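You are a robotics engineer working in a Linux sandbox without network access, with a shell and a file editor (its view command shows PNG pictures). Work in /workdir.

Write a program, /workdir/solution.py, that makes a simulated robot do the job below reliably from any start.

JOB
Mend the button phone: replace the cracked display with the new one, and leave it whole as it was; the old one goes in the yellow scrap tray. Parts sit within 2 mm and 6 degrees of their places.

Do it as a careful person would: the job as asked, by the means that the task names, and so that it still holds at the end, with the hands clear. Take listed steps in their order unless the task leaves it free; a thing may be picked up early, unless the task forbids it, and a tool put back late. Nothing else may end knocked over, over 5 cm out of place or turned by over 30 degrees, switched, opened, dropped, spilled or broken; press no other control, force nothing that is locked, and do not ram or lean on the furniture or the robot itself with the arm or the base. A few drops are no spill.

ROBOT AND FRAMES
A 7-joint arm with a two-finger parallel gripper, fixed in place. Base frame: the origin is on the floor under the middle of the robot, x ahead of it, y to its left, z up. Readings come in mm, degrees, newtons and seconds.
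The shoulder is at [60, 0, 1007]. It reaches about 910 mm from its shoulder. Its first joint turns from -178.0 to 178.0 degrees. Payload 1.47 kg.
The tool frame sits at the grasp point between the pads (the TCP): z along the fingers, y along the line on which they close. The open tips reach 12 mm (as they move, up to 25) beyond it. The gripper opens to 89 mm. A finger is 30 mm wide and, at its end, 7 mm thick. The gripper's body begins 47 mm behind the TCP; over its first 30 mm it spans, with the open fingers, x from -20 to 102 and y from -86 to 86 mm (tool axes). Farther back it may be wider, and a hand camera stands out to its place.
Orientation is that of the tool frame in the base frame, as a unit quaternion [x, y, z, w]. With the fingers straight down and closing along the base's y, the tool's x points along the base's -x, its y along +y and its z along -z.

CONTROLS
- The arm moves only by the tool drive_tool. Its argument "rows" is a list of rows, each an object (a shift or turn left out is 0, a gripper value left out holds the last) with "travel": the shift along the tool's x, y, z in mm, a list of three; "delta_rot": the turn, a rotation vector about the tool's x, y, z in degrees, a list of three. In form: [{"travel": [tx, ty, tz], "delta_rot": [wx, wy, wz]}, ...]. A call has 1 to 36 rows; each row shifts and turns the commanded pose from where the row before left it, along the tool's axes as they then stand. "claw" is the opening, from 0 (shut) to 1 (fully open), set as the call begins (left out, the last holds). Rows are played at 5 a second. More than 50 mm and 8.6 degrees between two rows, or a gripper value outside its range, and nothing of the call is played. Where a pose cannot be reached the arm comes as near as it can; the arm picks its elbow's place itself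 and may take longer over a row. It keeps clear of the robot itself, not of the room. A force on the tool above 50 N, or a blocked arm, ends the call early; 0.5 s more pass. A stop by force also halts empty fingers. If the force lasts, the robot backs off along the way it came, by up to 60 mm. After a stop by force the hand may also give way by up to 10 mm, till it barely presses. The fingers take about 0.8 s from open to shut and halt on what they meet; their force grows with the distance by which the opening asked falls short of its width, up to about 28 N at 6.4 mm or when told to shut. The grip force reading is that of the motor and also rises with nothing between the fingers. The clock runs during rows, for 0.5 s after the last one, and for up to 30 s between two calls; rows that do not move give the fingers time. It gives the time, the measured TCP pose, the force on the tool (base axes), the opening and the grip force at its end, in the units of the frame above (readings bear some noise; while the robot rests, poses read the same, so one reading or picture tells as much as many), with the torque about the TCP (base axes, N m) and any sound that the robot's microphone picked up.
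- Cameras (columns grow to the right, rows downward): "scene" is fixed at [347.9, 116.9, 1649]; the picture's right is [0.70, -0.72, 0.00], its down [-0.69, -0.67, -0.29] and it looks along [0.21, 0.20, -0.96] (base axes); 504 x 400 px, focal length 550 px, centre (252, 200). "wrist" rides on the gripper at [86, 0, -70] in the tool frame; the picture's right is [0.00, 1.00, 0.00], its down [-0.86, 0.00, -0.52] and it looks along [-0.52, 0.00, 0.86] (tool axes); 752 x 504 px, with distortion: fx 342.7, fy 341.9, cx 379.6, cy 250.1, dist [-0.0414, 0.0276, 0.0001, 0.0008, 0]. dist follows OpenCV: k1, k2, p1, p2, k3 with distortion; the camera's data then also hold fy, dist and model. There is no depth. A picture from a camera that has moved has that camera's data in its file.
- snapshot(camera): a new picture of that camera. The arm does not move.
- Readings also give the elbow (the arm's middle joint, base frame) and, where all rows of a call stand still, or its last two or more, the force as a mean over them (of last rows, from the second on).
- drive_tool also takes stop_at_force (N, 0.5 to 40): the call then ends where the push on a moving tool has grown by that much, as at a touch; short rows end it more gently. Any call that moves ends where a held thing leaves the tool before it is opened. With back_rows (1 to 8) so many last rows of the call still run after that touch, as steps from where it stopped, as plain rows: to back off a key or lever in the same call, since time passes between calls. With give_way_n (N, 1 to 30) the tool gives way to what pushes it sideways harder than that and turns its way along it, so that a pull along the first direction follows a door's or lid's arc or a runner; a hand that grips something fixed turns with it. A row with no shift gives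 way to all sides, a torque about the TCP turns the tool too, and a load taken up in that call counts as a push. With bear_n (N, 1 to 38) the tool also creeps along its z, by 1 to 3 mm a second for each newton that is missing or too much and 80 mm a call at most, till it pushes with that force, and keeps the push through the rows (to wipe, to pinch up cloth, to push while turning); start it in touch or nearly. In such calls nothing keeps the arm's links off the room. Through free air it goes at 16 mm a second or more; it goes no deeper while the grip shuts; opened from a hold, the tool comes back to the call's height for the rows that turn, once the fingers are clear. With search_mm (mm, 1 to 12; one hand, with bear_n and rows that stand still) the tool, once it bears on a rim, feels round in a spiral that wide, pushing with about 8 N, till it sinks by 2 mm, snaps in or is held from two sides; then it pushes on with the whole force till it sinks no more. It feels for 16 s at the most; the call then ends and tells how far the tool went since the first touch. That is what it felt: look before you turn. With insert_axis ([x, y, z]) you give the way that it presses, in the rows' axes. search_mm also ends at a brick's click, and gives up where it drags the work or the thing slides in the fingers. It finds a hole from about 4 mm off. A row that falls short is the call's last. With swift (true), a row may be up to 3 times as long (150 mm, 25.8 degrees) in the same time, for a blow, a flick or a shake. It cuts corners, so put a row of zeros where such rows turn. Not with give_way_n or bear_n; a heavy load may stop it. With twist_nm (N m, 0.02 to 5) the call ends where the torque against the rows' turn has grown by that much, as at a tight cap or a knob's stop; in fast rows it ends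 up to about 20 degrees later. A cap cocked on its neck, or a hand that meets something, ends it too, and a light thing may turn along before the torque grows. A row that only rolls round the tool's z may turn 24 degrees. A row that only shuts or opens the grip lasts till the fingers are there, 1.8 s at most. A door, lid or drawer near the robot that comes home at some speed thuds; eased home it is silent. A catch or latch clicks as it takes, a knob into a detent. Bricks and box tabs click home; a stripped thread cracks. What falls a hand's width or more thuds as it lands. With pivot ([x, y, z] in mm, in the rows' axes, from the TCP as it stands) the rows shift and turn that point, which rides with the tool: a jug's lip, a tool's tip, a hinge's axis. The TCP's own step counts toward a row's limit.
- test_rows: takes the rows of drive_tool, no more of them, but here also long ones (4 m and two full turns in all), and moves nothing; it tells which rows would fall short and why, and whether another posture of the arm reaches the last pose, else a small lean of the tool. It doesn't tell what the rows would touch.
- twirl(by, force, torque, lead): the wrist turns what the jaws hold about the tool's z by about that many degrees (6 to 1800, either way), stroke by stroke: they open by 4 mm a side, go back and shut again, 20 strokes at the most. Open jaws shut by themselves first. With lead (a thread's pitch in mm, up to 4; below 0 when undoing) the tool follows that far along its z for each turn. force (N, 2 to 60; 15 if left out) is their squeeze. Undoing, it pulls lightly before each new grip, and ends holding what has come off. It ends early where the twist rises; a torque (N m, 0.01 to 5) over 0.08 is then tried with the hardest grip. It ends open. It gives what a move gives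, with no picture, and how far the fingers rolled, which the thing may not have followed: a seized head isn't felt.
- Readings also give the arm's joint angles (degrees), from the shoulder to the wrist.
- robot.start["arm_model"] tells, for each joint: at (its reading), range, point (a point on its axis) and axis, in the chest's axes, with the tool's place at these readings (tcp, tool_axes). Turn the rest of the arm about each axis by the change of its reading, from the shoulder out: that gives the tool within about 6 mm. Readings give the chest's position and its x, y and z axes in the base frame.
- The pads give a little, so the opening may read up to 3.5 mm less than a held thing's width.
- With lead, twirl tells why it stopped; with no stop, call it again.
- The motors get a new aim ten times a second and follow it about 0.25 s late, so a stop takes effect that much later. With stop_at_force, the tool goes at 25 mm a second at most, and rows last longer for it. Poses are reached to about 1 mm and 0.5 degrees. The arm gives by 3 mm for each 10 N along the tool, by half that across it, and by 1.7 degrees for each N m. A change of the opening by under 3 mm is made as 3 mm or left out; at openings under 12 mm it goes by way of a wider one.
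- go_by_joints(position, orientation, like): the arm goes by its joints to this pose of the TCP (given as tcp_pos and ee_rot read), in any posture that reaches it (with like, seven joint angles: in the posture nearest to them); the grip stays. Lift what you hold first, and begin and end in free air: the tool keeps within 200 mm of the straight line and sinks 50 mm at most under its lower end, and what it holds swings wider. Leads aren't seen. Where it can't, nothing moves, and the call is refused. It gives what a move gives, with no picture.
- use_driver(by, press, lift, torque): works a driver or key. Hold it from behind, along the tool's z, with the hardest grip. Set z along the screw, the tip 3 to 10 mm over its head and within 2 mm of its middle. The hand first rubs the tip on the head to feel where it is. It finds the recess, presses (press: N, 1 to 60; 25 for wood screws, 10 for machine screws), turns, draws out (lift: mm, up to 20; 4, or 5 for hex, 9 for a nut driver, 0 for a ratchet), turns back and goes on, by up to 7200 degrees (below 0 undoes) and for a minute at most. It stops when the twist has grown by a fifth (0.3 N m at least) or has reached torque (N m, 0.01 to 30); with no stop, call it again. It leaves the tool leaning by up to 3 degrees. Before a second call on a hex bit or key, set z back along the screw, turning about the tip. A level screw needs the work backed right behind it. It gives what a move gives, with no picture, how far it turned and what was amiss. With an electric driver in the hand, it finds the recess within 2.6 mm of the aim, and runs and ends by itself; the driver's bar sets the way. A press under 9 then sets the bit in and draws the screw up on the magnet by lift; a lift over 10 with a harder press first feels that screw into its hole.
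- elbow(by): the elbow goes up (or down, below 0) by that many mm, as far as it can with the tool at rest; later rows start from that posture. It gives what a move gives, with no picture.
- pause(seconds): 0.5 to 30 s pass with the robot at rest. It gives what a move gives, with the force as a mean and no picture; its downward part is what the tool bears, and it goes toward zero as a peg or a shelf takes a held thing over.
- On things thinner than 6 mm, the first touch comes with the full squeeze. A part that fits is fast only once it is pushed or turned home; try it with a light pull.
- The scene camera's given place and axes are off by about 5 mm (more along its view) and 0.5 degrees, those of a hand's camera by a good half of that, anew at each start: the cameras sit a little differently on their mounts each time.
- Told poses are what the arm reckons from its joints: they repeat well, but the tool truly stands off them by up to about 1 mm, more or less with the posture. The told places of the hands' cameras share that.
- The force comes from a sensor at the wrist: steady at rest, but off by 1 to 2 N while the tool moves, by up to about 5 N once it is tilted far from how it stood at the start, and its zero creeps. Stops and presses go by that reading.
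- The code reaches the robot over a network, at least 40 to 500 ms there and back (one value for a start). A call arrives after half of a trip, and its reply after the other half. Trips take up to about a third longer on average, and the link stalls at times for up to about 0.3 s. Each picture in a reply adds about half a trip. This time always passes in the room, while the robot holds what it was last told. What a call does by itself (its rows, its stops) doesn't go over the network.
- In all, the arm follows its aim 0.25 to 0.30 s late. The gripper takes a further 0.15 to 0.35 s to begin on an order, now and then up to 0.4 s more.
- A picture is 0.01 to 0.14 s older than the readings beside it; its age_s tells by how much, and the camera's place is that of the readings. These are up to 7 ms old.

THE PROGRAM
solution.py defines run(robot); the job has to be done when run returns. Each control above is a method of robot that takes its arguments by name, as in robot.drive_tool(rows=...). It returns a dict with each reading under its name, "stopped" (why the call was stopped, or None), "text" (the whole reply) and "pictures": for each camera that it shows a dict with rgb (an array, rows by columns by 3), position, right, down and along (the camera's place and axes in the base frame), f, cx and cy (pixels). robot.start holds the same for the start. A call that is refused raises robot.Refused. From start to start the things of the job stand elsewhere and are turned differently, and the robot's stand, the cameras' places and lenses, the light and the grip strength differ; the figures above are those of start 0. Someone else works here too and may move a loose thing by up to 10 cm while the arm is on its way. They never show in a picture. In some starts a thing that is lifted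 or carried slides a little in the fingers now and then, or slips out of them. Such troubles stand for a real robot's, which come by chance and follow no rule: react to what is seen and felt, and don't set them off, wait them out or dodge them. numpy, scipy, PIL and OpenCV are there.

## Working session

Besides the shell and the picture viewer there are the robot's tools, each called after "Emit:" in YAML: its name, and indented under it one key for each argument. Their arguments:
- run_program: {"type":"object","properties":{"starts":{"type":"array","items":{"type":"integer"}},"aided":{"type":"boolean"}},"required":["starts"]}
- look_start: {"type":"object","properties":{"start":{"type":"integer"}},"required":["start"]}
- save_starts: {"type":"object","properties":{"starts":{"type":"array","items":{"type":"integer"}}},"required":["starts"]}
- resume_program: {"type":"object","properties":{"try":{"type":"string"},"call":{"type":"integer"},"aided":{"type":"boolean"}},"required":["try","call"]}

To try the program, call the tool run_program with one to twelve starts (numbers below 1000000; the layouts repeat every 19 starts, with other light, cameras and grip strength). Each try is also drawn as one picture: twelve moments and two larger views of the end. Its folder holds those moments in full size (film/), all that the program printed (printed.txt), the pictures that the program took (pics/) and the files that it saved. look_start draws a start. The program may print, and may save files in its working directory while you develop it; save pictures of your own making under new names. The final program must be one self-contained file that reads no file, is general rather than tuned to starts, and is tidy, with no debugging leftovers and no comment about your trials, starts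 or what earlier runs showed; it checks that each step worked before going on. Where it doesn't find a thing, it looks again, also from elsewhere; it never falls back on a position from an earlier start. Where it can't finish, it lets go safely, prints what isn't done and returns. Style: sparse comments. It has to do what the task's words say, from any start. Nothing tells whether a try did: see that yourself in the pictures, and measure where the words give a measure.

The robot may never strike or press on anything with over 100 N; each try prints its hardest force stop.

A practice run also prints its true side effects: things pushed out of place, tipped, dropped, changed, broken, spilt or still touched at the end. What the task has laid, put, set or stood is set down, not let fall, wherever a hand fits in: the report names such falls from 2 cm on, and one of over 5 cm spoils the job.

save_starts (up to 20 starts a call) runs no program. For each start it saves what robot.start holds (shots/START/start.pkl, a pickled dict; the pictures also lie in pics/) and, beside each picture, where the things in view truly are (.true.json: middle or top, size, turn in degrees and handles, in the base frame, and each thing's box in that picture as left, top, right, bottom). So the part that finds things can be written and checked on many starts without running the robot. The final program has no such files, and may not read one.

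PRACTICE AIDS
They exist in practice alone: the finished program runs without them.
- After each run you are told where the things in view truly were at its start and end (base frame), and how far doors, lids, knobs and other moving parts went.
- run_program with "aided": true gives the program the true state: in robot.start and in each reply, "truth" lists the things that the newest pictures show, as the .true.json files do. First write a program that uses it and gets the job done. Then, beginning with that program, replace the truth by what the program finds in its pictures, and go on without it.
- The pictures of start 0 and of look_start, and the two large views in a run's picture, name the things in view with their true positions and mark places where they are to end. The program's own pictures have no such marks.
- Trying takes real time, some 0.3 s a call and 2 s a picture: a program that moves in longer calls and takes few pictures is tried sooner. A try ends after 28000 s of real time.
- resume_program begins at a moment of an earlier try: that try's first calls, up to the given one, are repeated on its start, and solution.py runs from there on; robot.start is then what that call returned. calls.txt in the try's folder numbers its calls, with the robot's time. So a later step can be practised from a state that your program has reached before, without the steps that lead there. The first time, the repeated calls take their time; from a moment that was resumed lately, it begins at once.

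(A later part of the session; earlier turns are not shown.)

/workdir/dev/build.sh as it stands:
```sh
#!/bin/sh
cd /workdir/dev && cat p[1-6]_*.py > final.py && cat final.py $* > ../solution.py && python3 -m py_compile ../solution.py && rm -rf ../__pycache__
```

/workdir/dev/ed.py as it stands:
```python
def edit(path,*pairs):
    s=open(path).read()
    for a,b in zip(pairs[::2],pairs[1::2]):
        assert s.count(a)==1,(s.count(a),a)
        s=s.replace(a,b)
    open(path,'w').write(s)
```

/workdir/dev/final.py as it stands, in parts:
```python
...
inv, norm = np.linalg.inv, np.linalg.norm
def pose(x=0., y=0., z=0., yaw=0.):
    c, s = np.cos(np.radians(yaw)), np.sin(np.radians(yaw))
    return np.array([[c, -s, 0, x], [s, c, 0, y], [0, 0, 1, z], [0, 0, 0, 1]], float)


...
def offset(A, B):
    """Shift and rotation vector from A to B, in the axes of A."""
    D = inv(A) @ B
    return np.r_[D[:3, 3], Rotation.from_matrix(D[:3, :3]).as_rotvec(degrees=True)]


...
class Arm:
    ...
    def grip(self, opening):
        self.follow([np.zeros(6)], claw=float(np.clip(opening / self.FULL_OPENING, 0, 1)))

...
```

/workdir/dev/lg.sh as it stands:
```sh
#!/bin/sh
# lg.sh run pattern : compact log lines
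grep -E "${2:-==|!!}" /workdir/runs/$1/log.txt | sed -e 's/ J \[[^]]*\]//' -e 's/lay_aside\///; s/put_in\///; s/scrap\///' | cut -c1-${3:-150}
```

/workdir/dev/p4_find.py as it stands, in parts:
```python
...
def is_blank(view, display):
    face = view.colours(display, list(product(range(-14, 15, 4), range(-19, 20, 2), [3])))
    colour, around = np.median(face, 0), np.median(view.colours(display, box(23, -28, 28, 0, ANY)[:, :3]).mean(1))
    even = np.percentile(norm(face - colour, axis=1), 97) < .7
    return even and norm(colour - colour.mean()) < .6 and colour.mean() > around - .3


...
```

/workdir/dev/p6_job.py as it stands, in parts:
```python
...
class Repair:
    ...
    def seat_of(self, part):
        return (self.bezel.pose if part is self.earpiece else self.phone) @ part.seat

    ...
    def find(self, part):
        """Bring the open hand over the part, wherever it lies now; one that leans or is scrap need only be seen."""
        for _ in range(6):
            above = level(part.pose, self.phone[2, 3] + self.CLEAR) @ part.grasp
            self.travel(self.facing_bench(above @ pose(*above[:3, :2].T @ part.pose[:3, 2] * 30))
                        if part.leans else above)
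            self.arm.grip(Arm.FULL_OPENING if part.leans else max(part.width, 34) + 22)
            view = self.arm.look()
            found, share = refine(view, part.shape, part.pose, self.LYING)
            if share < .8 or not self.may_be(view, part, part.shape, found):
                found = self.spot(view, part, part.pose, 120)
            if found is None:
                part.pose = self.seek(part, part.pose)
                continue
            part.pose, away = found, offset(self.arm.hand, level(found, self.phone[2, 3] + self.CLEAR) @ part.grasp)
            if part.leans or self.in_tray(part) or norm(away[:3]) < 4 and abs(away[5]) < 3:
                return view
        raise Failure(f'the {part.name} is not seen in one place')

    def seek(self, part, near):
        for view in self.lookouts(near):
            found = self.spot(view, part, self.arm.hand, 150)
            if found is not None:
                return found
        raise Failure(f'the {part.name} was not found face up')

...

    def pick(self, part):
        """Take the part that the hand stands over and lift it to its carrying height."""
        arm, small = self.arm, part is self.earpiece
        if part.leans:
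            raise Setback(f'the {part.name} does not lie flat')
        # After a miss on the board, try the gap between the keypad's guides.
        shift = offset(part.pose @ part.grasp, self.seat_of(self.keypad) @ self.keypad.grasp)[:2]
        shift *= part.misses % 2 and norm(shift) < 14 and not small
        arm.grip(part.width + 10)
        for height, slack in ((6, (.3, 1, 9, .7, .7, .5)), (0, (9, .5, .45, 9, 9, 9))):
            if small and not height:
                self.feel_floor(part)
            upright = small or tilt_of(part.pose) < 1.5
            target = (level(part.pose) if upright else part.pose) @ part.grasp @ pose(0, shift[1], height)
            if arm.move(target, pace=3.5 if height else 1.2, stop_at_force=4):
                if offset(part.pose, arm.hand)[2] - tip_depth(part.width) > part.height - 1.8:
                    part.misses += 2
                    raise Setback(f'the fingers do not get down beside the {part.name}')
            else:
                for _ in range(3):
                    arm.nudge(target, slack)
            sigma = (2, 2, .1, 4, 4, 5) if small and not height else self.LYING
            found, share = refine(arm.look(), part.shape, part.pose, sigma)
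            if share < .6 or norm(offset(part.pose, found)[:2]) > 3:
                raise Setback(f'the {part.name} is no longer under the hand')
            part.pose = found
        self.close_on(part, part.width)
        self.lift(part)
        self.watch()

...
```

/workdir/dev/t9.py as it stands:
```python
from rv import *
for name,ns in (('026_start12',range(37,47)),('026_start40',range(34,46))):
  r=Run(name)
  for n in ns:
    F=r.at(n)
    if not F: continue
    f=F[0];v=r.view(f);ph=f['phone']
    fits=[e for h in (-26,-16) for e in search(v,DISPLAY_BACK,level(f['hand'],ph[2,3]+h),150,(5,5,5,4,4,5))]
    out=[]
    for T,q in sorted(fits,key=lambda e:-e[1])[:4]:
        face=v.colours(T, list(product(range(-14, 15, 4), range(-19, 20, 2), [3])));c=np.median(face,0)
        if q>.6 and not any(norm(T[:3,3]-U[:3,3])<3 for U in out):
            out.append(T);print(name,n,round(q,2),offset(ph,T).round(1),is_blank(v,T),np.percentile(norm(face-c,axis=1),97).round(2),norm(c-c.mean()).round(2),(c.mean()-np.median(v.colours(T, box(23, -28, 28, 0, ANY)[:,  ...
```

```bash
cd /workdir/dev && sed -i 's/^DISPLAY_BACK = .*/DISPLAY_BACK = box(16.9, -21.9, 21.9, 3, LIGHT)/' p2_shapes.py && sed -i 's/colour.mean() > around - .3/colour.mean() > around + .2/' p4_find.py && sed -i '1a np.set_printoptions(suppress=True)' t9.py && python3 t9.py; sed -i 's/^SEED, COUNT, PARTS = .*/SEED, COUNT, PARTS = 0, 3, ("keypad", "cracked display", "new display", "front cover", "bezel")/' drops.py; ./build.sh hooks.py drops.py
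```

```text
026_start12 37 1.0 [-80.4   9.8 -26.2  -0.1   0.1  -3.2] True 0.33 0.23 1.18
026_start12 38 1.0 [-80.2   9.7 -26.5   0.4   0.3 176.7] True 0.38 0.24 1.18
026_start12 39 1.0 [-80.2   9.7 -26.2   0.3   0.3 176.7] False 0.71 0.26 1.07
026_start12 40 1.0 [-80.6   9.8 -26.4   0.1  -0.3 176.6] True 0.49 0.22 1.47
026_start12 41 1.0 [-80.   10.  -26.8   0.    0.   -3.3] True 0.22 0.27 1.33
026_start12 42 1.0 [-80.6  10.5 -27.4   0.3  -0.3 176.6] True 0.28 0.23 1.31
026_start12 43 0.7 [-357.1  -32.6  -19.7    4.6   -2.5  121.2] False 1.01 1.16 0.26
026_start12 44 0.7 [-354.6 -110.5  -20.9    5.8   -0.6  122.1] False 1.02 1.14 0.25
026_start12 44 0.67 [-102.7 -112.9  -30.4   -3.7    0.6 -179.6] False 0.76 1.18 0.73
026_start12 45 0.97 [128.7   7.5 -14.5  -0.3  -1.  163.9] False 3.58 0.11 -1.59
026_start12 45 0.9 [129.3  10.6 -16.1   5.   13.2 164.8] False 0.27 0.1 -1.55
026_start12 46 1.0 [128.6   5.9 -13.7   0.   -0.6 164. ] False 3.8 0.15 -1.54
026_start12 46 0.89 [130.5  24.8 -31.9  -4.1  -8.4 162.2] False 3.77 0.13 -1.45
026_start12 46 0.88 [129.2   9.9 -15.4  -4.3   2.1 -14.6] False 1.74 0.15 -1.55
026_start40 34 1.0 [-76.4  10.7 -26.2   0.1  -0.1 173.7] True 0.39 0.09 1.17
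026_start40 35 1.0 [-76.3  11.  -26.3  -0.1  -0.1 173.6] True 0.32 0.09 1.21
026_start40 36 1.0 [-76.5  10.6 -26.7  -0.1  -0.  173.5] False 0.72 0.06 1.2
026_start40 37 1.0 [-76.5  10.6 -25.7  -0.2   0.3 173.8] True 0.7 0.07 1.47
026_start40 38 1.0 [-76.6  10.6 -26.2  -0.    0.1  -6.3] True 0.12 0.08 1.41
026_start40 39 1.0 [-76.2  10.6 -26.2   0.   -0.3  -6.3] True 0.16 0.08 1.39
026_start40 41 0.88 [-179.6 -138.1  -36.     8.2    3.6   91.4] False 3.06 0.18 -0.58
026_start40 41 0.86 [-184.3 -133.3   -7.8   -7.4    6.9 -177.7] False 3.61 0.15 -0.52
026_start40 42 0.99 [ 133.   -20.4  -14.9    0.5    3.  -179. ] False 3.85 0.05 -1.73
026_start40 42 0.82 [ -3.4 -36.4  -8.1  -0.   -0.1   0.2] False 2.0 0.64 0.02
026_start40 42 0.8 [-12.7 -39.4 -17.6   5.3  -3.1 -90.7] False 2.55 0.8 0.36
026_start40 43 0.98 [ 133.1  -22.2  -14.1   -0.6    6.2 -179. ] False 5.35 0.14 -2.04
026_start40 43 0.94 [133.1 -18.7 -14.5  -5.2   0.1   0.4] False 2.19 0.14 -2.05
026_start40 44 0.98 [ 133.7  -21.2  -13.9    1.     0.7 -179.3] False 4.22 0.07 -1.79
026_start40 44 0.93 [ 119.8   -9.8  -35.8   -0.9   -0.8 -178.7] False 0.28 0.08 -1.71
```

Emit:
run_program:
  starts: [43,40,12,0,1,2,3,5]
  aided: true

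```text
start 43: the program ran to its end; ended at 618 s after 317 calls; force stops 0; side effects: none; picture: runs/027_start43/film.png
truly, at the start (base frame, mm): new display middle [602.0, 303.0, 753.0], turned -43.0 degrees; display bezel middle [511.0, 398.0, 769.0], turned -45.0 degrees; keypad middle [476.0, 362.0, 771.0], turned -45.0 degrees; front cover middle [494.0, 380.0, 768.0], turned -45.0 degrees; cracked display middle [508.0, 395.0, 768.0], turned -45.0 degrees; yellow scrap tray top [381.0, 493.0, 744.0], turned -45.0 degrees; scrap tray middle [381.0, 493.0, 751.0], turned -45.0 degrees
truly, at the end (base frame, mm): new display middle [508.0, 395.0, 768.0], turned -45.0 degrees; display bezel middle [512.0, 398.0, 769.0], turned -45.0 degrees; keypad middle [475.0, 362.0, 771.0], turned -45.0 degrees; front cover middle [494.0, 380.0, 768.0], turned -45.0 degrees; cracked display middle [381.0, 492.0, 746.0], turned -29.0 degrees; yellow scrap tray top [381.0, 493.0, 744.0], turned -45.0 degrees; display rest middle [592.0, 237.0, 745.0], turned -43.0 degrees; scrap tray middle [381.0, 493.0, 751.0], turned -45.0 degrees; button phone leaflet middle [672.0, 479.0, 873.0], turned -46.0 degrees; round cell middle [737.0, 138.0, 776.0], turned -45.0 degrees; round cell middle [764.0, 165.0, 776.0], turned -45.0 degrees; round cell middle [762.0, 113.0, 776.0], turned -45.0 degrees; round cell middle [789.0, 140.0, 776.0], turned -45.0 degrees
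Trying again: TESTDROP ('lay_aside', 'keypad') at 0 -79.
Trying again: the fingers did not close on the keypad.
Trying again: TESTDROP ('lay_aside', 'bezel') at 0 -25.
Trying again: the fingers did not close on the bezel.
Trying again: TESTDROP ('scrap', 'cracked display') at -41 17.

start 40: the program ran to its end; ended at 783 s after 340 calls; force stops 0; side effects: none; picture: runs/027_start40/film.png
truly, at the start (base frame, mm): new display middle [609.0, 237.0, 753.0], turned -44.0 degrees; display bezel middle [547.0, 363.0, 769.0], turned -45.0 degrees; keypad middle [511.0, 327.0, 771.0], turned -45.0 degrees; front cover middle [529.0, 345.0, 768.0], turned -45.0 degrees; cracked display middle [544.0, 360.0, 768.0], turned -45.0 degrees; yellow scrap tray top [416.0, 458.0, 744.0], turned -45.0 degrees; scrap tray middle [416.0, 458.0, 751.0], turned -45.0 degrees; display rest middle [598.0, 171.0, 745.0], turned -44.0 degrees; button phone leaflet middle [675.0, 483.0, 873.0], turned -44.0 degrees
truly, at the end (base frame, mm): new display middle [544.0, 360.0, 768.0], turned -45.0 degrees; display bezel middle [547.0, 363.0, 768.0], turned -45.0 degrees; keypad middle [510.0, 327.0, 771.0], turned -45.0 degrees; front cover middle [529.0, 345.0, 768.0], turned -45.0 degrees; cracked display middle [417.0, 458.0, 746.0], turned 146.0 degrees; yellow scrap tray top [416.0, 458.0, 744.0], turned -45.0 degrees; display rest middle [598.0, 171.0, 745.0], turned -44.0 degrees; scrap tray middle [416.0, 458.0, 751.0], turned -45.0 degrees; button phone leaflet middle [675.0, 483.0, 873.0], turned -44.0 degrees; round cell middle [772.0, 103.0, 776.0], turned -45.0 degrees; round cell middle [799.0, 130.0, 776.0], turned -45.0 degrees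; round cell middle [798.0, 78.0, 776.0], turned -45.0 degrees; round cell middle [825.0, 104.0, 776.0], turned -45.0 degrees
Trying again: TESTDROP ('lay_aside', 'keypad') at -0 -82.
Trying again: TESTDROP ('scrap', 'cracked display') at -102 8.
Trying again: the fingers do not get down beside the cracked display.
Trying again: the keypad slipped out.
Trying again: the hand met something on its way.

start 12: the program ran to its end; ended at 518 s after 284 calls; force stops 0; side effects: none; picture: runs/027_start12/film.png
truly, at the start (base frame, mm): new display middle [661.0, 295.0, 753.0], turned -61.0 degrees; display bezel middle [582.0, 398.0, 769.0], turned -45.0 degrees; keypad middle [546.0, 362.0, 771.0], turned -45.0 degrees; front cover middle [564.0, 380.0, 768.0], turned -45.0 degrees; cracked display middle [579.0, 395.0, 768.0], turned -45.0 degrees; yellow scrap tray top [451.0, 493.0, 744.0], turned -45.0 degrees; display rest middle [631.0, 235.0, 745.0], turned -61.0 degrees; torch lens middle [738.0, 51.0, 746.0], turned -45.0 degrees
truly, at the end (base frame, mm): new display middle [579.0, 395.0, 768.0], turned -45.0 degrees; display bezel middle [582.0, 398.0, 768.0], turned -45.0 degrees; keypad middle [546.0, 362.0, 771.0], turned -45.0 degrees; front cover middle [564.0, 380.0, 768.0], turned -45.0 degrees; cracked display middle [453.0, 496.0, 746.0], turned 145.0 degrees; yellow scrap tray top [451.0, 494.0, 744.0], turned -45.0 degrees; display rest middle [631.0, 235.0, 745.0], turned -61.0 degrees; scrap tray middle [451.0, 494.0, 751.0], turned -45.0 degrees; button phone leaflet middle [719.0, 513.0, 873.0], turned -47.0 degrees; round cell middle [808.0, 138.0, 776.0], turned -45.0 degrees; torch lens middle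 [738.0, 51.0, 746.0], turned -45.0 degrees; round cell middle [834.0, 165.0, 776.0], turned -45.0 degrees; round cell middle [833.0, 113.0, 776.0], turned -45.0 degrees; round cell middle [860.0, 140.0, 776.0], turned -45.0 degrees
Trying again: TESTDROP ('lay_aside', 'bezel') at -0 13.
Trying again: TESTDROP ('scrap', 'cracked display') at -102 7.
Trying again: TESTDROP ('put_in', 'front cover') at 0 -46.

start 0: the program ran to its end; ended at 871 s after 391 calls; force stops 0; side effects: none; picture: runs/027_start0/film.png
truly, at the start (base frame, mm): new display middle [689.0, 223.0, 753.0], turned -58.0 degrees; display bezel middle [582.0, 327.0, 769.0], turned -45.0 degrees; keypad middle [546.0, 292.0, 771.0], turned -45.0 degrees; front cover middle [564.0, 310.0, 768.0], turned -45.0 degrees; cracked display middle [579.0, 324.0, 768.0], turned -45.0 degrees; yellow scrap tray top [451.0, 423.0, 744.0], turned -45.0 degrees; scrap tray middle [451.0, 423.0, 751.0], turned -45.0 degrees; display rest middle [663.0, 162.0, 745.0], turned -58.0 degrees
truly, at the end (base frame, mm): new display middle [579.0, 325.0, 768.0], turned -45.0 degrees; display bezel middle [582.0, 328.0, 769.0], turned -45.0 degrees; keypad middle [546.0, 291.0, 771.0], turned -45.0 degrees; front cover middle [564.0, 310.0, 768.0], turned -45.0 degrees; cracked display middle [451.0, 422.0, 746.0], turned -39.0 degrees; yellow scrap tray top [451.0, 423.0, 744.0], turned -45.0 degrees; scrap tray middle [451.0, 423.0, 751.0], turned -45.0 degrees; display rest middle [663.0, 162.0, 745.0], turned -58.0 degrees; button phone leaflet middle [678.0, 492.0, 873.0], turned -46.0 degrees; round cell middle [808.0, 68.0, 776.0], turned -45.0 degrees; torch lens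 middle [738.0, -19.0, 746.0], turned -45.0 degrees; round cell middle [834.0, 95.0, 776.0], turned -45.0 degrees; round cell middle [833.0, 42.0, 776.0], turned -45.0 degrees; round cell middle [860.0, 69.0, 776.0], turned -45.0 degrees
Trying again: TESTDROP ('lay_aside', 'front cover') at 0 -48.
Trying again: TESTDROP ('put_in', 'new display') at 38 23.
Trying again: the fingers do not get down beside the new display.
Trying again: the fingers do not get down beside the front cover.
Trying again: the front cover does not come to rest.
Trying again: TESTDROP ('put_in', 'front cover') at 0 -46.

start 1: the program ran to its end; ended at 635 s after 362 calls; force stops 0; side effects: none; picture: runs/027_start1/film.png
truly, at the start (base frame, mm): new display middle [652.0, 316.0, 753.0], turned -39.0 degrees; display bezel middle [547.0, 433.0, 769.0], turned -45.0 degrees; keypad middle [511.0, 398.0, 771.0], turned -45.0 degrees; front cover middle [529.0, 416.0, 768.0], turned -45.0 degrees; cracked display middle [544.0, 431.0, 768.0], turned -45.0 degrees; yellow scrap tray top [416.0, 529.0, 744.0], turned -45.0 degrees; display rest middle [647.0, 249.0, 745.0], turned -39.0 degrees; torch lens middle [702.0, 87.0, 746.0], turned -45.0 degrees; scrap tray middle [416.0, 529.0, 751.0], turned -45.0 degrees
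truly, at the end (base frame, mm): new display middle [544.0, 431.0, 768.0], turned -45.0 degrees; display bezel middle [547.0, 434.0, 769.0], turned -45.0 degrees; keypad middle [511.0, 398.0, 771.0], turned -45.0 degrees; front cover middle [529.0, 416.0, 768.0], turned -45.0 degrees; cracked display middle [416.0, 530.0, 746.0], turned -30.0 degrees; yellow scrap tray top [416.0, 529.0, 744.0], turned -45.0 degrees; scrap tray middle [416.0, 529.0, 751.0], turned -45.0 degrees; display rest middle [647.0, 249.0, 745.0], turned -39.0 degrees; button phone leaflet middle [650.0, 588.0, 873.0], turned -47.0 degrees; round cell middle [772.0, 174.0, 776.0], turned -45.0 degrees; torch lens middle [702.0, 87.0, 746.0], turned -45.0 degrees; round cell middle [799.0, 201.0, 776.0], turned -45.0 degrees; round cell middle [798.0, 148.0, 776.0], turned -45.0 degrees; round cell middle [825.0, 175.0, 776.0], turned -45.0 degrees
Trying again: TESTDROP ('lay_aside', 'keypad') at -0 -70.
Trying again: TESTDROP ('lay_aside', 'bezel') at -0 4.
Trying again: the fingers did not close on the bezel.
Trying again: the fingers did not close on the bezel.
Trying again: the fingers did not close on the bezel.
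Trying again: the fingers did not close on the bezel.
Trying again: the fingers did not close on the bezel.
Trying again: TESTDROP ('put_in', 'front cover') at 0 -94.

start 2: the program ran to its end; ended at 555 s after 259 calls; force stops 0; side effects: none; picture: runs/027_start2/film.png
truly, at the start (base frame, mm): new display middle [609.0, 237.0, 753.0], turned -44.0 degrees; display bezel middle [547.0, 363.0, 769.0], turned -45.0 degrees; keypad middle [511.0, 327.0, 771.0], turned -45.0 degrees; front cover middle [529.0, 345.0, 768.0], turned -45.0 degrees; cracked display middle [544.0, 360.0, 768.0], turned -45.0 degrees; yellow scrap tray top [416.0, 458.0, 744.0], turned -45.0 degrees; scrap tray middle [416.0, 458.0, 751.0], turned -45.0 degrees
truly, at the end (base frame, mm): new display middle [544.0, 360.0, 768.0], turned -45.0 degrees; display bezel middle [547.0, 363.0, 769.0], turned -45.0 degrees; keypad middle [511.0, 326.0, 771.0], turned -45.0 degrees; front cover middle [529.0, 345.0, 768.0], turned -45.0 degrees; cracked display middle [418.0, 459.0, 746.0], turned -34.0 degrees; yellow scrap tray top [416.0, 458.0, 744.0], turned -45.0 degrees; display rest middle [598.0, 171.0, 745.0], turned -44.0 degrees; scrap tray middle [416.0, 458.0, 751.0], turned -45.0 degrees; button phone leaflet middle [675.0, 483.0, 873.0], turned -44.0 degrees; round cell middle [772.0, 103.0, 776.0], turned -45.0 degrees; torch lens middle [702.0, 16.0, 746.0], turned -45.0 degrees; round cell middle [799.0, 130.0, 776.0], turned -45.0 degrees; round cell middle [798.0, 78.0, 776.0], turned -45.0 degrees; round cell middle [825.0, 104.0, 776.0], turned -45.0 degrees
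Trying again: TESTDROP ('lay_aside', 'front cover') at 0 -57.
Trying again: TESTDROP ('lay_aside', 'keypad') at -0 -77.
Trying again: TESTDROP ('lay_aside', 'bezel') at 0 -2.

start 3: the program ran to its end; ended at 780 s after 180 calls; force stops 0; side effects: none; picture: runs/027_start3/film.png
truly, at the start (base frame, mm): new display middle [611.0, 294.0, 753.0], turned -47.0 degrees; display bezel middle [547.0, 363.0, 769.0], turned -45.0 degrees; keypad middle [511.0, 327.0, 771.0], turned -45.0 degrees; front cover middle [529.0, 345.0, 768.0], turned -45.0 degrees; cracked display middle [544.0, 360.0, 768.0], turned -45.0 degrees; yellow scrap tray top [416.0, 458.0, 744.0], turned -45.0 degrees; display rest middle [597.0, 229.0, 745.0], turned -47.0 degrees; scrap tray middle [416.0, 458.0, 751.0], turned -45.0 degrees
truly, at the end (base frame, mm): new display middle [611.0, 294.0, 753.0], turned -47.0 degrees; display bezel middle [507.0, 323.0, 768.0], turned -45.0 degrees; earpiece middle [523.0, 338.0, 771.0], turned -45.0 degrees; keypad middle [435.0, 255.0, 745.0], turned -45.0 degrees; front cover middle [368.0, 323.0, 746.0], turned -45.0 degrees; cracked display middle [434.0, 444.0, 746.0], turned 133.0 degrees; yellow scrap tray top [416.0, 458.0, 744.0], turned -45.0 degrees; display rest middle [597.0, 229.0, 745.0], turned -47.0 degrees; scrap tray middle [416.0, 458.0, 751.0], turned -45.0 degrees; button phone leaflet middle [659.0, 509.0, 873.0], turned -42.0 degrees; round cell middle [772.0, 103.0, 776.0], turned -45.0 degrees; round cell middle [799.0, 130.0, 776.0], turned -45.0 degrees; torch lens middle [702.0, 16.0, 746.0], turned -45.0 degrees; round cell middle [798.0, 78.0, 776.0], turned -45.0 degrees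; round cell middle [825.0, 104.0, 776.0], turned -45.0 degrees; round cell middle [823.0, 52.0, 776.0], turned -45.0 degrees
Trying again: TESTDROP ('lay_aside', 'bezel') at 0 -20.
Trying again: TESTDROP ('scrap', 'cracked display') at -116 5.
Stopped: the cracked display is not seen in one place. Not done: scrapping the old display, fitting the new display, fitting the bezel, fitting the keypad, fitting the front cover

start 5: the program ran to its end; ended at 563 s after 290 calls; force stops 0; side effects: none; picture: runs/027_start5/film.png
truly, at the start (base frame, mm): new display middle [602.0, 303.0, 753.0], turned -43.0 degrees; keypad middle [476.0, 362.0, 771.0], turned -45.0 degrees; front cover middle [494.0, 380.0, 768.0], turned -45.0 degrees; cracked display middle [508.0, 395.0, 768.0], turned -45.0 degrees; yellow scrap tray top [381.0, 493.0, 744.0], turned -45.0 degrees; torch lens middle [667.0, 51.0, 746.0], turned -45.0 degrees; port cover middle [716.0, 2.0, 744.0], turned -45.0 degrees; power button middle [762.0, -44.0, 745.0], turned -45.0 degrees; round cell middle [737.0, 138.0, 776.0], turned -45.0 degrees; round cell middle [762.0, 113.0, 776.0], turned -45.0 degrees; display rest middle [592.0, 237.0, 745.0], turned -43.0 degrees; round cell middle [788.0, 88.0, 776.0], turned -45.0 degrees; round cell middle [813.0, 62.0, 776.0], turned -45.0 degrees
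truly, at the end (base frame, mm): new display middle [509.0, 395.0, 768.0], turned -45.0 degrees; display bezel middle [512.0, 398.0, 769.0], turned -45.0 degrees; keypad middle [475.0, 362.0, 771.0], turned -45.0 degrees; front cover middle [494.0, 380.0, 768.0], turned -45.0 degrees; cracked display middle [383.0, 495.0, 746.0], turned -29.0 degrees; yellow scrap tray top [381.0, 493.0, 744.0], turned -45.0 degrees; display rest middle [592.0, 237.0, 745.0], turned -43.0 degrees; scrap tray middle [381.0, 493.0, 751.0], turned -45.0 degrees; button phone leaflet middle [672.0, 479.0, 873.0], turned -46.0 degrees; round cell middle [737.0, 138.0, 776.0], turned -45.0 degrees; torch lens middle [667.0, 51.0, 746.0], turned -45.0 degrees; round cell middle [764.0, 165.0, 776.0], turned -45.0 degrees; round cell middle [762.0, 113.0, 776.0], turned -45.0 degrees; round cell middle [789.0, 140.0, 776.0], turned -45.0 degrees
Trying again: TESTDROP ('lay_aside', 'keypad') at -0 -75.
Trying again: TESTDROP ('put_in', 'new display') at 36 21.
Trying again: TESTDROP ('put_in', 'bezel') at 0 -13.
```

```bash
cd /workdir/dev && ./lg.sh 027_start3 "." 165 | sed -n -e '/TESTDROP (.scrap/,$p' | grep -v -E "search DISPLAY |lookouts" | cut -c1-125 | head -22; echo; ./lg.sh 027_start0 "." 165 | sed -n -e '/STEP put_in front/,/TESTDROP (.put_in., .front/p' | grep -v -E "spot:search|/travel| rise |find \[|let_go|take_stock/find |streaks" | cut -c1-135 | head -40
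```

```text
!! SETBACK ("TESTDROP ('scrap', 'cracked display') at -116 5",)
121 221s let_go/open_hand [-115.9 3.7 35.2 0.1 -0.0 8.2] F [-0.5 0.0 0.2] w 47.1 0.0
122 223s rise [-115.4 3.7 51.7 0.1 -0.0 8.2] F [-0.8 0.5 0.0] w 47.1 0.0
123 224s take_stock/find/travel [-115.8 4.7 50.6 0.1 -0.0 8.2] F [-0.6 0.4 -0.3] w 47.1 0.0
124 226s take_stock/find [-115.8 4.7 50.6 0.1 -0.0 8.2] F [-0.6 0.3 -0.4] w 56.2 0.0
      truth cracked display [-137.6 1.5 -20.6 178.1] 180
   v37 take_stock/find DISPLAY 0.07 [-117.95 7.71 6.41 2.96 0.22 10.76] hand [-1.75 3.18 -44.21 2.87 0.06 2.58] 
   v37 take_stock/find/spot:search DISPLAY_BACK 1.00 [-137.66 2.73 -22.53 -0.52 -0.38 178.12] hand [-21.99 1.01 -73.13 -0.46 
   v37 take_stock/find/spot:search DISPLAY_BACK 1.00 [-137.64 2.69 -22.45 0.20 -0.41 -1.89] hand [-21.98 0.96 -73.05 0.06 -0.
   v37 take_stock/find/spot:search DISPLAY_BACK 0.86 [-0.84 -37.37 -2.87 1.32 4.87 0.91] hand [107.75 -58.11 -53.48 1.56 4.81
   v37 take_stock/find/spot:search DISPLAY_BACK 0.70 [-5.33 -38.08 -1.29 -2.01 -8.10 -1.60] hand [103.20 -58.17 -51.90 -2.69 
   v37 take_stock/find/spot:search DISPLAY_BACK 1.00 [-137.65 2.71 -22.49 0.25 -0.45 -1.90] hand [-21.98 0.98 -73.09 0.11 -0.
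   v37 take_stock/find/spot:search DISPLAY_BACK 1.00 [-137.61 2.62 -22.34 -0.94 -0.20 178.09] hand [-21.96 0.89 -72.94 -0.85 
   v37 take_stock/find/spot:search DISPLAY_BACK 1.00 [-137.59 2.56 -22.24 -1.02 -0.06 178.11] hand [-21.94 0.83 -72.84 -0.92 
   v37 take_stock/find/spot:search DISPLAY_BACK 0.83 [-7.71 -38.76 5.10 -13.19 3.01 -177.97] hand [100.76 -58.50 -45.50 12.65
   v38 find/seek/spot:search DISPLAY_BACK 1.00 [-137.24 2.83 -22.52 0.21 -0.30 -1.85] hand [-21.10 5.90 -131.99 0.57 0.03 -8.
   v38 find/seek/spot:search DISPLAY_BACK 1.00 [-137.21 2.75 -22.36 -0.68 -0.16 178.15] hand [-21.08 5.82 -131.83 -0.15 -0.69
   v38 find/seek/spot:search DISPLAY_BACK 1.00 [-137.18 2.68 -22.19 -0.89 0.00 178.14] hand [-21.06 5.74 -131.66 -0.34 -0.52 
   v38 find/seek/spot:search DISPLAY_BACK 0.88 [-5.21 -39.29 9.64 -0.44 -3.09 -0.37] hand [105.30 -51.54 -100.93 -0.23 -2.72 
   v38 find/seek/spot:search DISPLAY_BACK 1.00 [-137.22 2.80 -22.46 -0.95 -0.37 178.11] hand [-21.08 5.87 -131.92 -0.42 -0.88
   v38 find/seek/spot:search DISPLAY_BACK 1.00 [-137.14 2.61 -22.04 -0.09 -1.04 -1.89] hand [-21.03 5.67 -131.51 0.23 -0.70 -
   v38 find/seek/spot:search DISPLAY_BACK 1.00 [-137.11 2.51 -21.82 -1.73 0.46 178.12] hand [-21.01 5.56 -131.29 -1.12 -0.03 

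== STEP put_in front cover
   v68 find COVER 0.97 [-95.32 -131.84 -26.31 0.12 -0.11 -0.51] hand [0.49 0.31 -78.79 0.06 -0.07 -0.59] 
257 523s pick [-95.9 -132.2 52.5 0.1 -0.0 0.1] F [0.6 -0.2 -0.5] w 59.2 0.0
258 527s pick [-95.7 -132.0 7.6 0.1 -0.0 -0.4] F [0.6 -0.2 -0.1] w 59.2 0.1 TOUCH
!! SETBACK ('the fingers do not get down beside the front cover',)
      truth front cover [-124.9 -128.2 -20.7 7.1] 0
== STEP lay_aside front cover
267 543s seek_room [-124.7 -127.7 52.9 0.0 0.5 7.4] F [0.4 -0.3 -0.6] w 88.8 0.0
   v72 find COVER 0.96 [-124.94 -127.86 -26.16 -0.16 0.05 7.35] hand [1.41 0.18 -78.84 -0.01 -0.25 0.34] 
275 557s pick_awkward [-125.9 -128.0 52.7 -0.2 0.3 7.0] F [0.4 -0.1 -0.6] w 60.9 0.0
277 565s pick_awkward [-124.8 -127.4 -5.4 0.3 -0.3 7.5] F [0.4 -0.3 -0.7] w 60.9 0.1
278 567s pick_awkward/close_on [-124.7 -126.5 -3.5 0.3 -0.1 7.5] F [0.1 -0.5 4.0] w 48.7 23.5
279 568s pick_awkward [-124.4 -127.2 0.2 0.2 -0.2 7.4] F [0.5 -0.2 -0.9] w 48.7 22.8
280 572s pick_awkward/lift [-124.6 -127.8 42.4 0.2 -0.2 7.4] F [0.3 -0.1 -0.9] w 48.7 23.0
283 587s set_down [-1.7 -139.3 2.6 -0.2 -0.0 89.9] F [0.6 -0.1 -0.1] w 48.7 24.2 TOUCH
287 607s set_down [-213.5 -128.8 8.0 0.1 -0.0 0.3] F [0.5 -0.2 -0.9] w 48.7 23.7 TOUCH
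291 632s set_down [-214.2 -128.1 7.7 0.1 0.1 0.2] F [0.1 -0.3 -0.6] w 48.7 23.9 TOUCH
295 658s set_down [-213.5 -128.8 7.7 -0.1 0.0 -0.0] F [0.4 -0.3 -0.5] w 48.7 23.7 TOUCH
!! SETBACK ('the front cover does not come to rest',)
      truth front cover [-214.0 -131.1 -20.7 0.1] 0
== STEP lay_aside front cover
303 669s seek_room [-214.2 -130.1 52.3 -0.1 0.0 -0.0] F [0.7 0.0 -1.1] w 88.8 0.1
   v75 find COVER 0.95 [-213.83 -129.96 -26.46 0.11 0.16 -0.16] hand [0.21 -1.09 -78.64 0.05 0.21 -0.13] 
311 684s pick_awkward [-214.1 -129.0 52.2 0.1 -0.0 -0.0] F [0.6 -0.1 -1.2] w 60.9 0.1
313 692s pick_awkward [-213.0 -130.6 -5.7 0.1 -0.0 -0.0] F [0.8 0.1 -0.9] w 60.9 0.5 TOUCH
314 693s pick_awkward/close_on [-213.0 -129.7 -3.5 0.1 -0.0 -0.0] F [0.4 0.1 3.3] w 48.7 23.1
315 695s pick_awkward [-213.1 -131.3 0.2 0.1 -0.0 -0.0] F [0.5 0.1 -1.4] w 48.7 23.2
316 699s pick_awkward/lift [-213.3 -130.7 42.4 0.1 -0.0 -0.0] F [0.3 -0.1 -1.4] w 48.7 23.3
319 719s set_down [-99.8 -131.9 -3.7 0.1 -0.0 0.3] F [0.8 -0.4 -0.6] w 48.7 23.7 TOUCH
320 720s open_hand [-99.8 -131.9 -3.7 0.1 -0.0 0.3] F [0.7 -0.2 -1.2] w 58.4 0.0
== STEP put_in front cover
      truth front cover [-99.4 -132.4 -20.7 0.1] 0
   v76 find COVER 0.95 [-99.95 -132.01 -26.18 0.09 0.11 0.29] hand [0.76 0.51 -78.47 0.49 0.09 0.32] 
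325 728s pick [-100.7 -132.0 52.3 -0.4 0.0 -0.0] F [0.6 0.1 -1.5] w 59.2 0.0
326 731s pick [-100.1 -132.4 5.2 0.0 0.1 0.3] F [0.5 0.1 -1.1] w 59.2 0.0
   v77 pick COVER 0.86 [-99.86 -132.21 -26.12 -0.12 -0.03 0.23] hand [0.31 0.21 -31.30 -0.12 -0.13 -0.11] 
328 734s pick [-100.0 -131.4 -0.3 0.0 0.1 0.3] F [0.7 -0.1 -1.2] w 59.2 0.0
329 735s pick [-99.3 -132.6 -0.9 0.0 0.1 0.3] F [0.8 0.4 -1.4] w 59.2 0.1
   v78 pick COVER 0.93 [-99.75 -131.97 -26.12 -0.03 -0.09 0.22] hand [-0.37 0.67 -25.20 -0.03 -0.20 -0.11] 
331 738s pick/close_on [-99.3 -132.6 -0.9 0.0 0.1 0.3] F [0.9 0.4 -1.2] w 48.7 22.6
```

```bash
cd /workdir/dev && sed -i "s/^for name,ns in .*/for name,ns in (('027_start3',range(37,43)),):/" t9.py && python3 t9.py; ./lg.sh 027_start1 "." 165 | sed -n -e '/TESTDROP (.lay_aside., .bezel/,/STEP scrap/p' | grep -E "truth|close_on|STEP|pick BEZEL|POCKET F" | cut -c1-125 | head -40;  ./lg.sh 027_start40 "." 165 | sed -n -e '/keypad slipped/,/STEP put_in front/p' | grep -v -E "spot:search| rise |find \[|take_stock/find |align|MISFIT" | cut -c1-125 | head -32
```

```text
027_start3 37 1.0 [-137.6    2.7  -22.5    0.2   -0.4   -1.9] False 1.67 0.3 1.27
027_start3 38 1.0 [-137.2    2.8  -22.4   -0.7   -0.2  178.1] False 1.81 0.31 1.26
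027_start3 39 1.0 [-137.5    3.   -23.     0.1   -0.5  178.2] False 1.77 0.3 1.22
027_start3 40 1.0 [-137.7    3.6  -23.3    0.6   -0.5  178.2] False 0.98 0.13 1.36
027_start3 41 0.96 [-134.3    1.2  -19.4   -1.9    3.8    0.2] False 1.33 0.14 1.38
027_start3 41 0.96 [ 94.3  21.9 -14.6  -0.3  -2.3 178.9] False 4.48 0.06 -2.09
027_start3 42 1.0 [-137.1    2.4  -23.     0.1   -0.4  178.2] False 0.78 0.12 1.22
      truth display bezel [0.3 2.5 3.2 1.0] 3
      truth earpiece [1.0 24.4 7.2 1.0] 3
      truth cracked display [0.3 19.4 1.2 1.0] 0
== STEP lay_aside bezel
   v28 pick BEZEL 0.97 [0.72 2.94 0.94 2.62 -0.47 1.04] hand [0.15 -2.70 -30.13 0.32 -0.03 -0.39] 
   v29 pick BEZEL 0.96 [0.86 3.03 1.05 2.85 -0.35 1.05] hand [-0.12 -2.92 -24.49 -0.01 0.22 0.13] 
108 198s pick/close_on [0.8 5.4 29.0 3.1 -0.7 0.8] F [0.6 0.2 3.7] w 32.0 2.4
      truth display bezel [-1.1 2.5 3.2 0.0] 3
      truth earpiece [-1.8 24.4 7.2 0.0] 3
      truth cracked display [-0.4 20.1 1.2 0.0] 0
== STEP lay_aside bezel
   v32 pick BEZEL 0.97 [-0.95 3.30 1.23 2.63 -2.46 -0.33] hand [0.55 -2.82 -30.16 -0.20 -0.29 0.21] 
   v33 pick BEZEL 0.98 [-0.94 3.12 1.30 2.75 -2.20 -0.18] hand [-0.40 -2.37 -24.37 0.10 0.39 0.23] 
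124 218s pick/close_on [-0.9 4.9 29.3 2.8 -2.4 -0.5] F [-1.3 -2.0 5.4] w 33.1 1.3
      truth display bezel [-1.1 2.5 3.2 -1.0] 4
      truth earpiece [-1.1 25.1 7.2 -1.0] 4
== STEP lay_aside bezel
   v36 pick BEZEL 0.99 [-1.24 3.29 1.20 2.29 -2.95 -0.50] hand [-0.16 -2.57 -29.90 -0.06 -0.24 -0.07] 
   v37 pick BEZEL 0.99 [-1.10 3.65 1.16 2.27 -2.63 -0.48] hand [0.24 -2.26 -24.16 -0.08 0.08 -0.06] 
139 238s pick/close_on [-1.6 5.0 29.4 2.3 -3.1 -0.4] F [-1.3 -1.6 4.8] w 33.5 2.7
      truth display bezel [-1.1 2.5 3.2 0.0] 4
== STEP lay_aside bezel
   v40 pick BEZEL 0.98 [-1.11 3.62 1.48 2.23 -3.72 -0.36] hand [-0.14 -1.78 -29.29 0.18 0.35 -0.10] 
   v41 pick BEZEL 0.98 [-1.16 3.47 1.37 2.18 -3.46 -0.31] hand [0.17 -2.92 -24.33 -0.44 0.11 -0.03] 
155 258s pick/close_on [-1.5 6.2 29.6 2.7 -3.6 -0.4] F [-0.5 -1.8 4.2] w 33.5 2.0
== STEP lay_aside bezel
   v44 pick BEZEL 0.97 [-1.08 3.60 1.30 2.04 -3.70 -0.26] hand [0.35 -2.80 -29.95 0.14 -0.19 0.01] 
   v45 pick BEZEL 0.99 [-1.20 3.73 1.47 2.08 -3.77 -0.26] hand [-0.58 -2.17 -24.34 -0.21 0.28 0.02] 
171 279s pick/close_on [-1.5 5.4 29.5 2.3 -3.7 -0.4] F [-1.3 -2.2 5.5] w 33.5 2.5
      truth display bezel [-1.8 3.2 3.2 0.0] 5
      truth earpiece [-2.6 25.1 7.2 0.0] 5
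== STEP lay_aside bezel
   v48 pick BEZEL 0.96 [-1.16 4.10 1.81 1.80 -5.02 0.09] hand [0.16 -2.20 -29.78 -0.14 -0.73 0.12] 
   v49 pick BEZEL 0.99 [-1.48 4.04 1.76 1.85 -4.79 0.11] hand [0.06 -2.71 -24.53 0.09 0.53 0.11] 
188 301s pick/close_on [-4.3 5.8 26.9 1.7 -5.2 -0.0] F [-1.5 1.0 1.4] w 36.7 10.4
      truth display bezel [-2.5 2.5 12.2 0.0] 6
      truth earpiece [-3.3 25.8 16.2 -2.0] 6
      truth display bezel [-1.1 -32.9 11.2 0.0] 0
      truth earpiece [-1.1 -10.3 14.2 -2.0] 0
      truth display bezel [-0.4 -32.2 1.2 0.0] 0
!! SETBACK ('the keypad slipped out',)
248 528s let_go/open_hand [-64.4 -66.3 36.1 0.2 0.0 0.7] F [-0.4 -0.6 0.0] w 44.4 0.0
250 531s take_stock/find/travel [-65.2 -65.7 51.5 0.2 0.0 0.7] F [-0.3 -0.6 -0.3] w 44.4 0.0
      truth keypad [-61.9 -73.0 -13.6 9.0] 27
      truth front cover [-96.5 -130.3 -20.6 0.0] 0
== STEP lay_aside keypad
253 565s seek_room [-65.2 -65.7 51.5 0.2 0.0 0.7] F [-0.3 -0.6 -0.3] w 88.5 0.0
254 568s seek_room/travel [-64.8 -65.8 189.7 0.2 0.0 0.7] F [0.2 -0.8 0.0] w 88.5 0.1
255 570s seek_room/travel [-50.2 -114.8 189.9 -0.5 0.1 -0.4] F [-0.1 -0.3 -0.2] w 88.5 0.1
257 573s find/travel [-49.2 -73.3 189.8 -0.1 -0.2 0.2] F [-0.1 -0.7 0.0] w 88.5 0.0
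258 576s find/travel [-49.8 -72.6 52.3 0.2 0.2 0.2] F [-0.2 -0.6 0.1] w 88.5 0.0
   v71 find KEYPAD 0.87 [-63.51 -71.75 -18.38 -1.85 27.43 9.32] hand [-13.63 0.57 -70.86 -2.00 27.29 9.05] 
261 580s pick_awkward [-49.8 -72.5 52.4 0.3 0.2 0.1] F [-0.1 -0.7 0.0] w 64.4 0.1
262 584s pick_awkward/travel [-53.2 -70.5 52.1 0.1 -0.4 99.2] F [-0.2 -0.6 0.1] w 64.4 0.1
263 586s pick_awkward/travel [-51.9 -70.2 49.2 0.6 -0.3 99.5] F [-0.2 -0.8 -0.2] w 64.4 0.0
264 592s pick_awkward [-52.1 -69.7 1.7 0.1 -0.4 99.5] F [0.0 -0.6 -0.1] w 64.4 0.0
265 593s pick_awkward/close_on [-52.2 -69.4 2.1 0.4 -0.5 99.8] F [-0.2 1.1 2.6] w 53.2 13.2
266 595s pick_awkward [-51.1 -70.8 4.6 0.1 -0.2 99.5] F [-1.4 0.1 -0.4] w 53.2 13.3 TOUCH
!! SETBACK ('the hand met something on its way',)
267 596s let_go [-51.4 -70.2 4.0 0.1 -0.4 99.7] F [-0.5 -1.0 0.3] w 53.2 13.1 TOUCH
268 598s let_go/open_hand [-51.4 -70.2 4.0 0.1 -0.4 99.7] F [0.1 -1.0 0.1] w 63.3 0.0
270 605s take_stock/find/travel [-61.9 -76.8 51.6 0.2 -0.2 9.7] F [-0.3 -1.1 -0.6] w 63.3 0.0
      truth keypad [-62.6 -72.3 -13.6 9.0] 25
      truth front cover [-97.2 -129.6 -20.6 2.0] 0
== STEP lay_aside keypad
273 631s seek_room [-61.9 -76.8 51.6 0.2 -0.2 9.3] F [-0.2 -1.1 -0.4] w 88.9 0.0
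274 634s seek_room/travel [-61.8 -76.3 189.5 0.2 -0.2 9.3] F [-0.1 -0.5 -0.1] w 88.9 0.1
275 636s seek_room/travel [-49.5 -114.7 190.5 -0.3 -0.1 0.2] F [0.0 -0.8 0.0] w 88.9 0.0
277 639s find/travel [-51.1 -72.4 190.2 -0.0 0.2 0.1] F [-0.3 -0.5 -0.2] w 88.9 0.0
278 642s find/travel [-51.2 -72.2 51.2 0.1 -0.2 -0.4] F [-0.1 -0.5 0.1] w 88.9 0.1
   v74 find KEYPAD 0.86 [-64.07 -70.74 -19.18 -1.60 25.57 9.40] hand [-12.97 1.25 -70.49 -1.74 25.73 9.77] 
281 646s pick_awkward [-51.3 -72.2 51.3 0.1 -0.2 -0.4] F [0.0 -0.5 0.2] w 64.8 0.1
```

```bash
cd /workdir/dev && python3 - <<'E'
from ed import edit
edit('p4_find.py', '''97) < .7
    return even and norm(colour - colour.mean()) < .6 and colour.mean() > around + .2''', '''70) < .9
    return even and norm(colour - colour.mean()) < .6 and colour.mean() > around + .4''')
edit('p6_job.py', '''        # After a miss on the board, try the gap between the keypad's guides.
        shift = offset(part.pose @ part.grasp, self.seat_of(self.keypad) @ self.keypad.grasp)[:2]
        shift *= part.misses % 2 and norm(shift) < 14 and not small
        arm.grip(part.width + 10)
''', '''        grasp = self.grasp_of(part)
        arm.grip(part.width + 10)
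''', "@ part.grasp @ pose(0, shift[1], height)", "@ grasp @ pose(z=height)",
'''    def pick(self, part):
''', '''    def grasp_of(self, part):
        """After a miss on the board, the fingers try the nearest gap between its guides."""
        if part.misses % 2 and part is not self.earpiece:
            for other in (self.keypad, self.old):
                x, y = offset(part.pose @ part.grasp, self.seat_of(other) @ other.grasp)[:2]
                if abs(x) < 8 and abs(y) < 20:
                    return part.grasp @ pose(y=y)
        return part.grasp

    def pick(self, part):
''', '''            if found is None:
                part.pose = self.seek(part, part.pose)
''', '''            if found is None or norm(offset(part.pose, found)[:2]) > 8:
                part.misses = 0
            if found is None:
                part.pose = self.seek(part, part.pose)
''')
E
sed -i 's/^SEED, COUNT, PARTS = 0, 3/SEED, COUNT, PARTS = 1, 4/' drops.py; ./build.sh hooks.py drops.py
```

```text
(no output)
```

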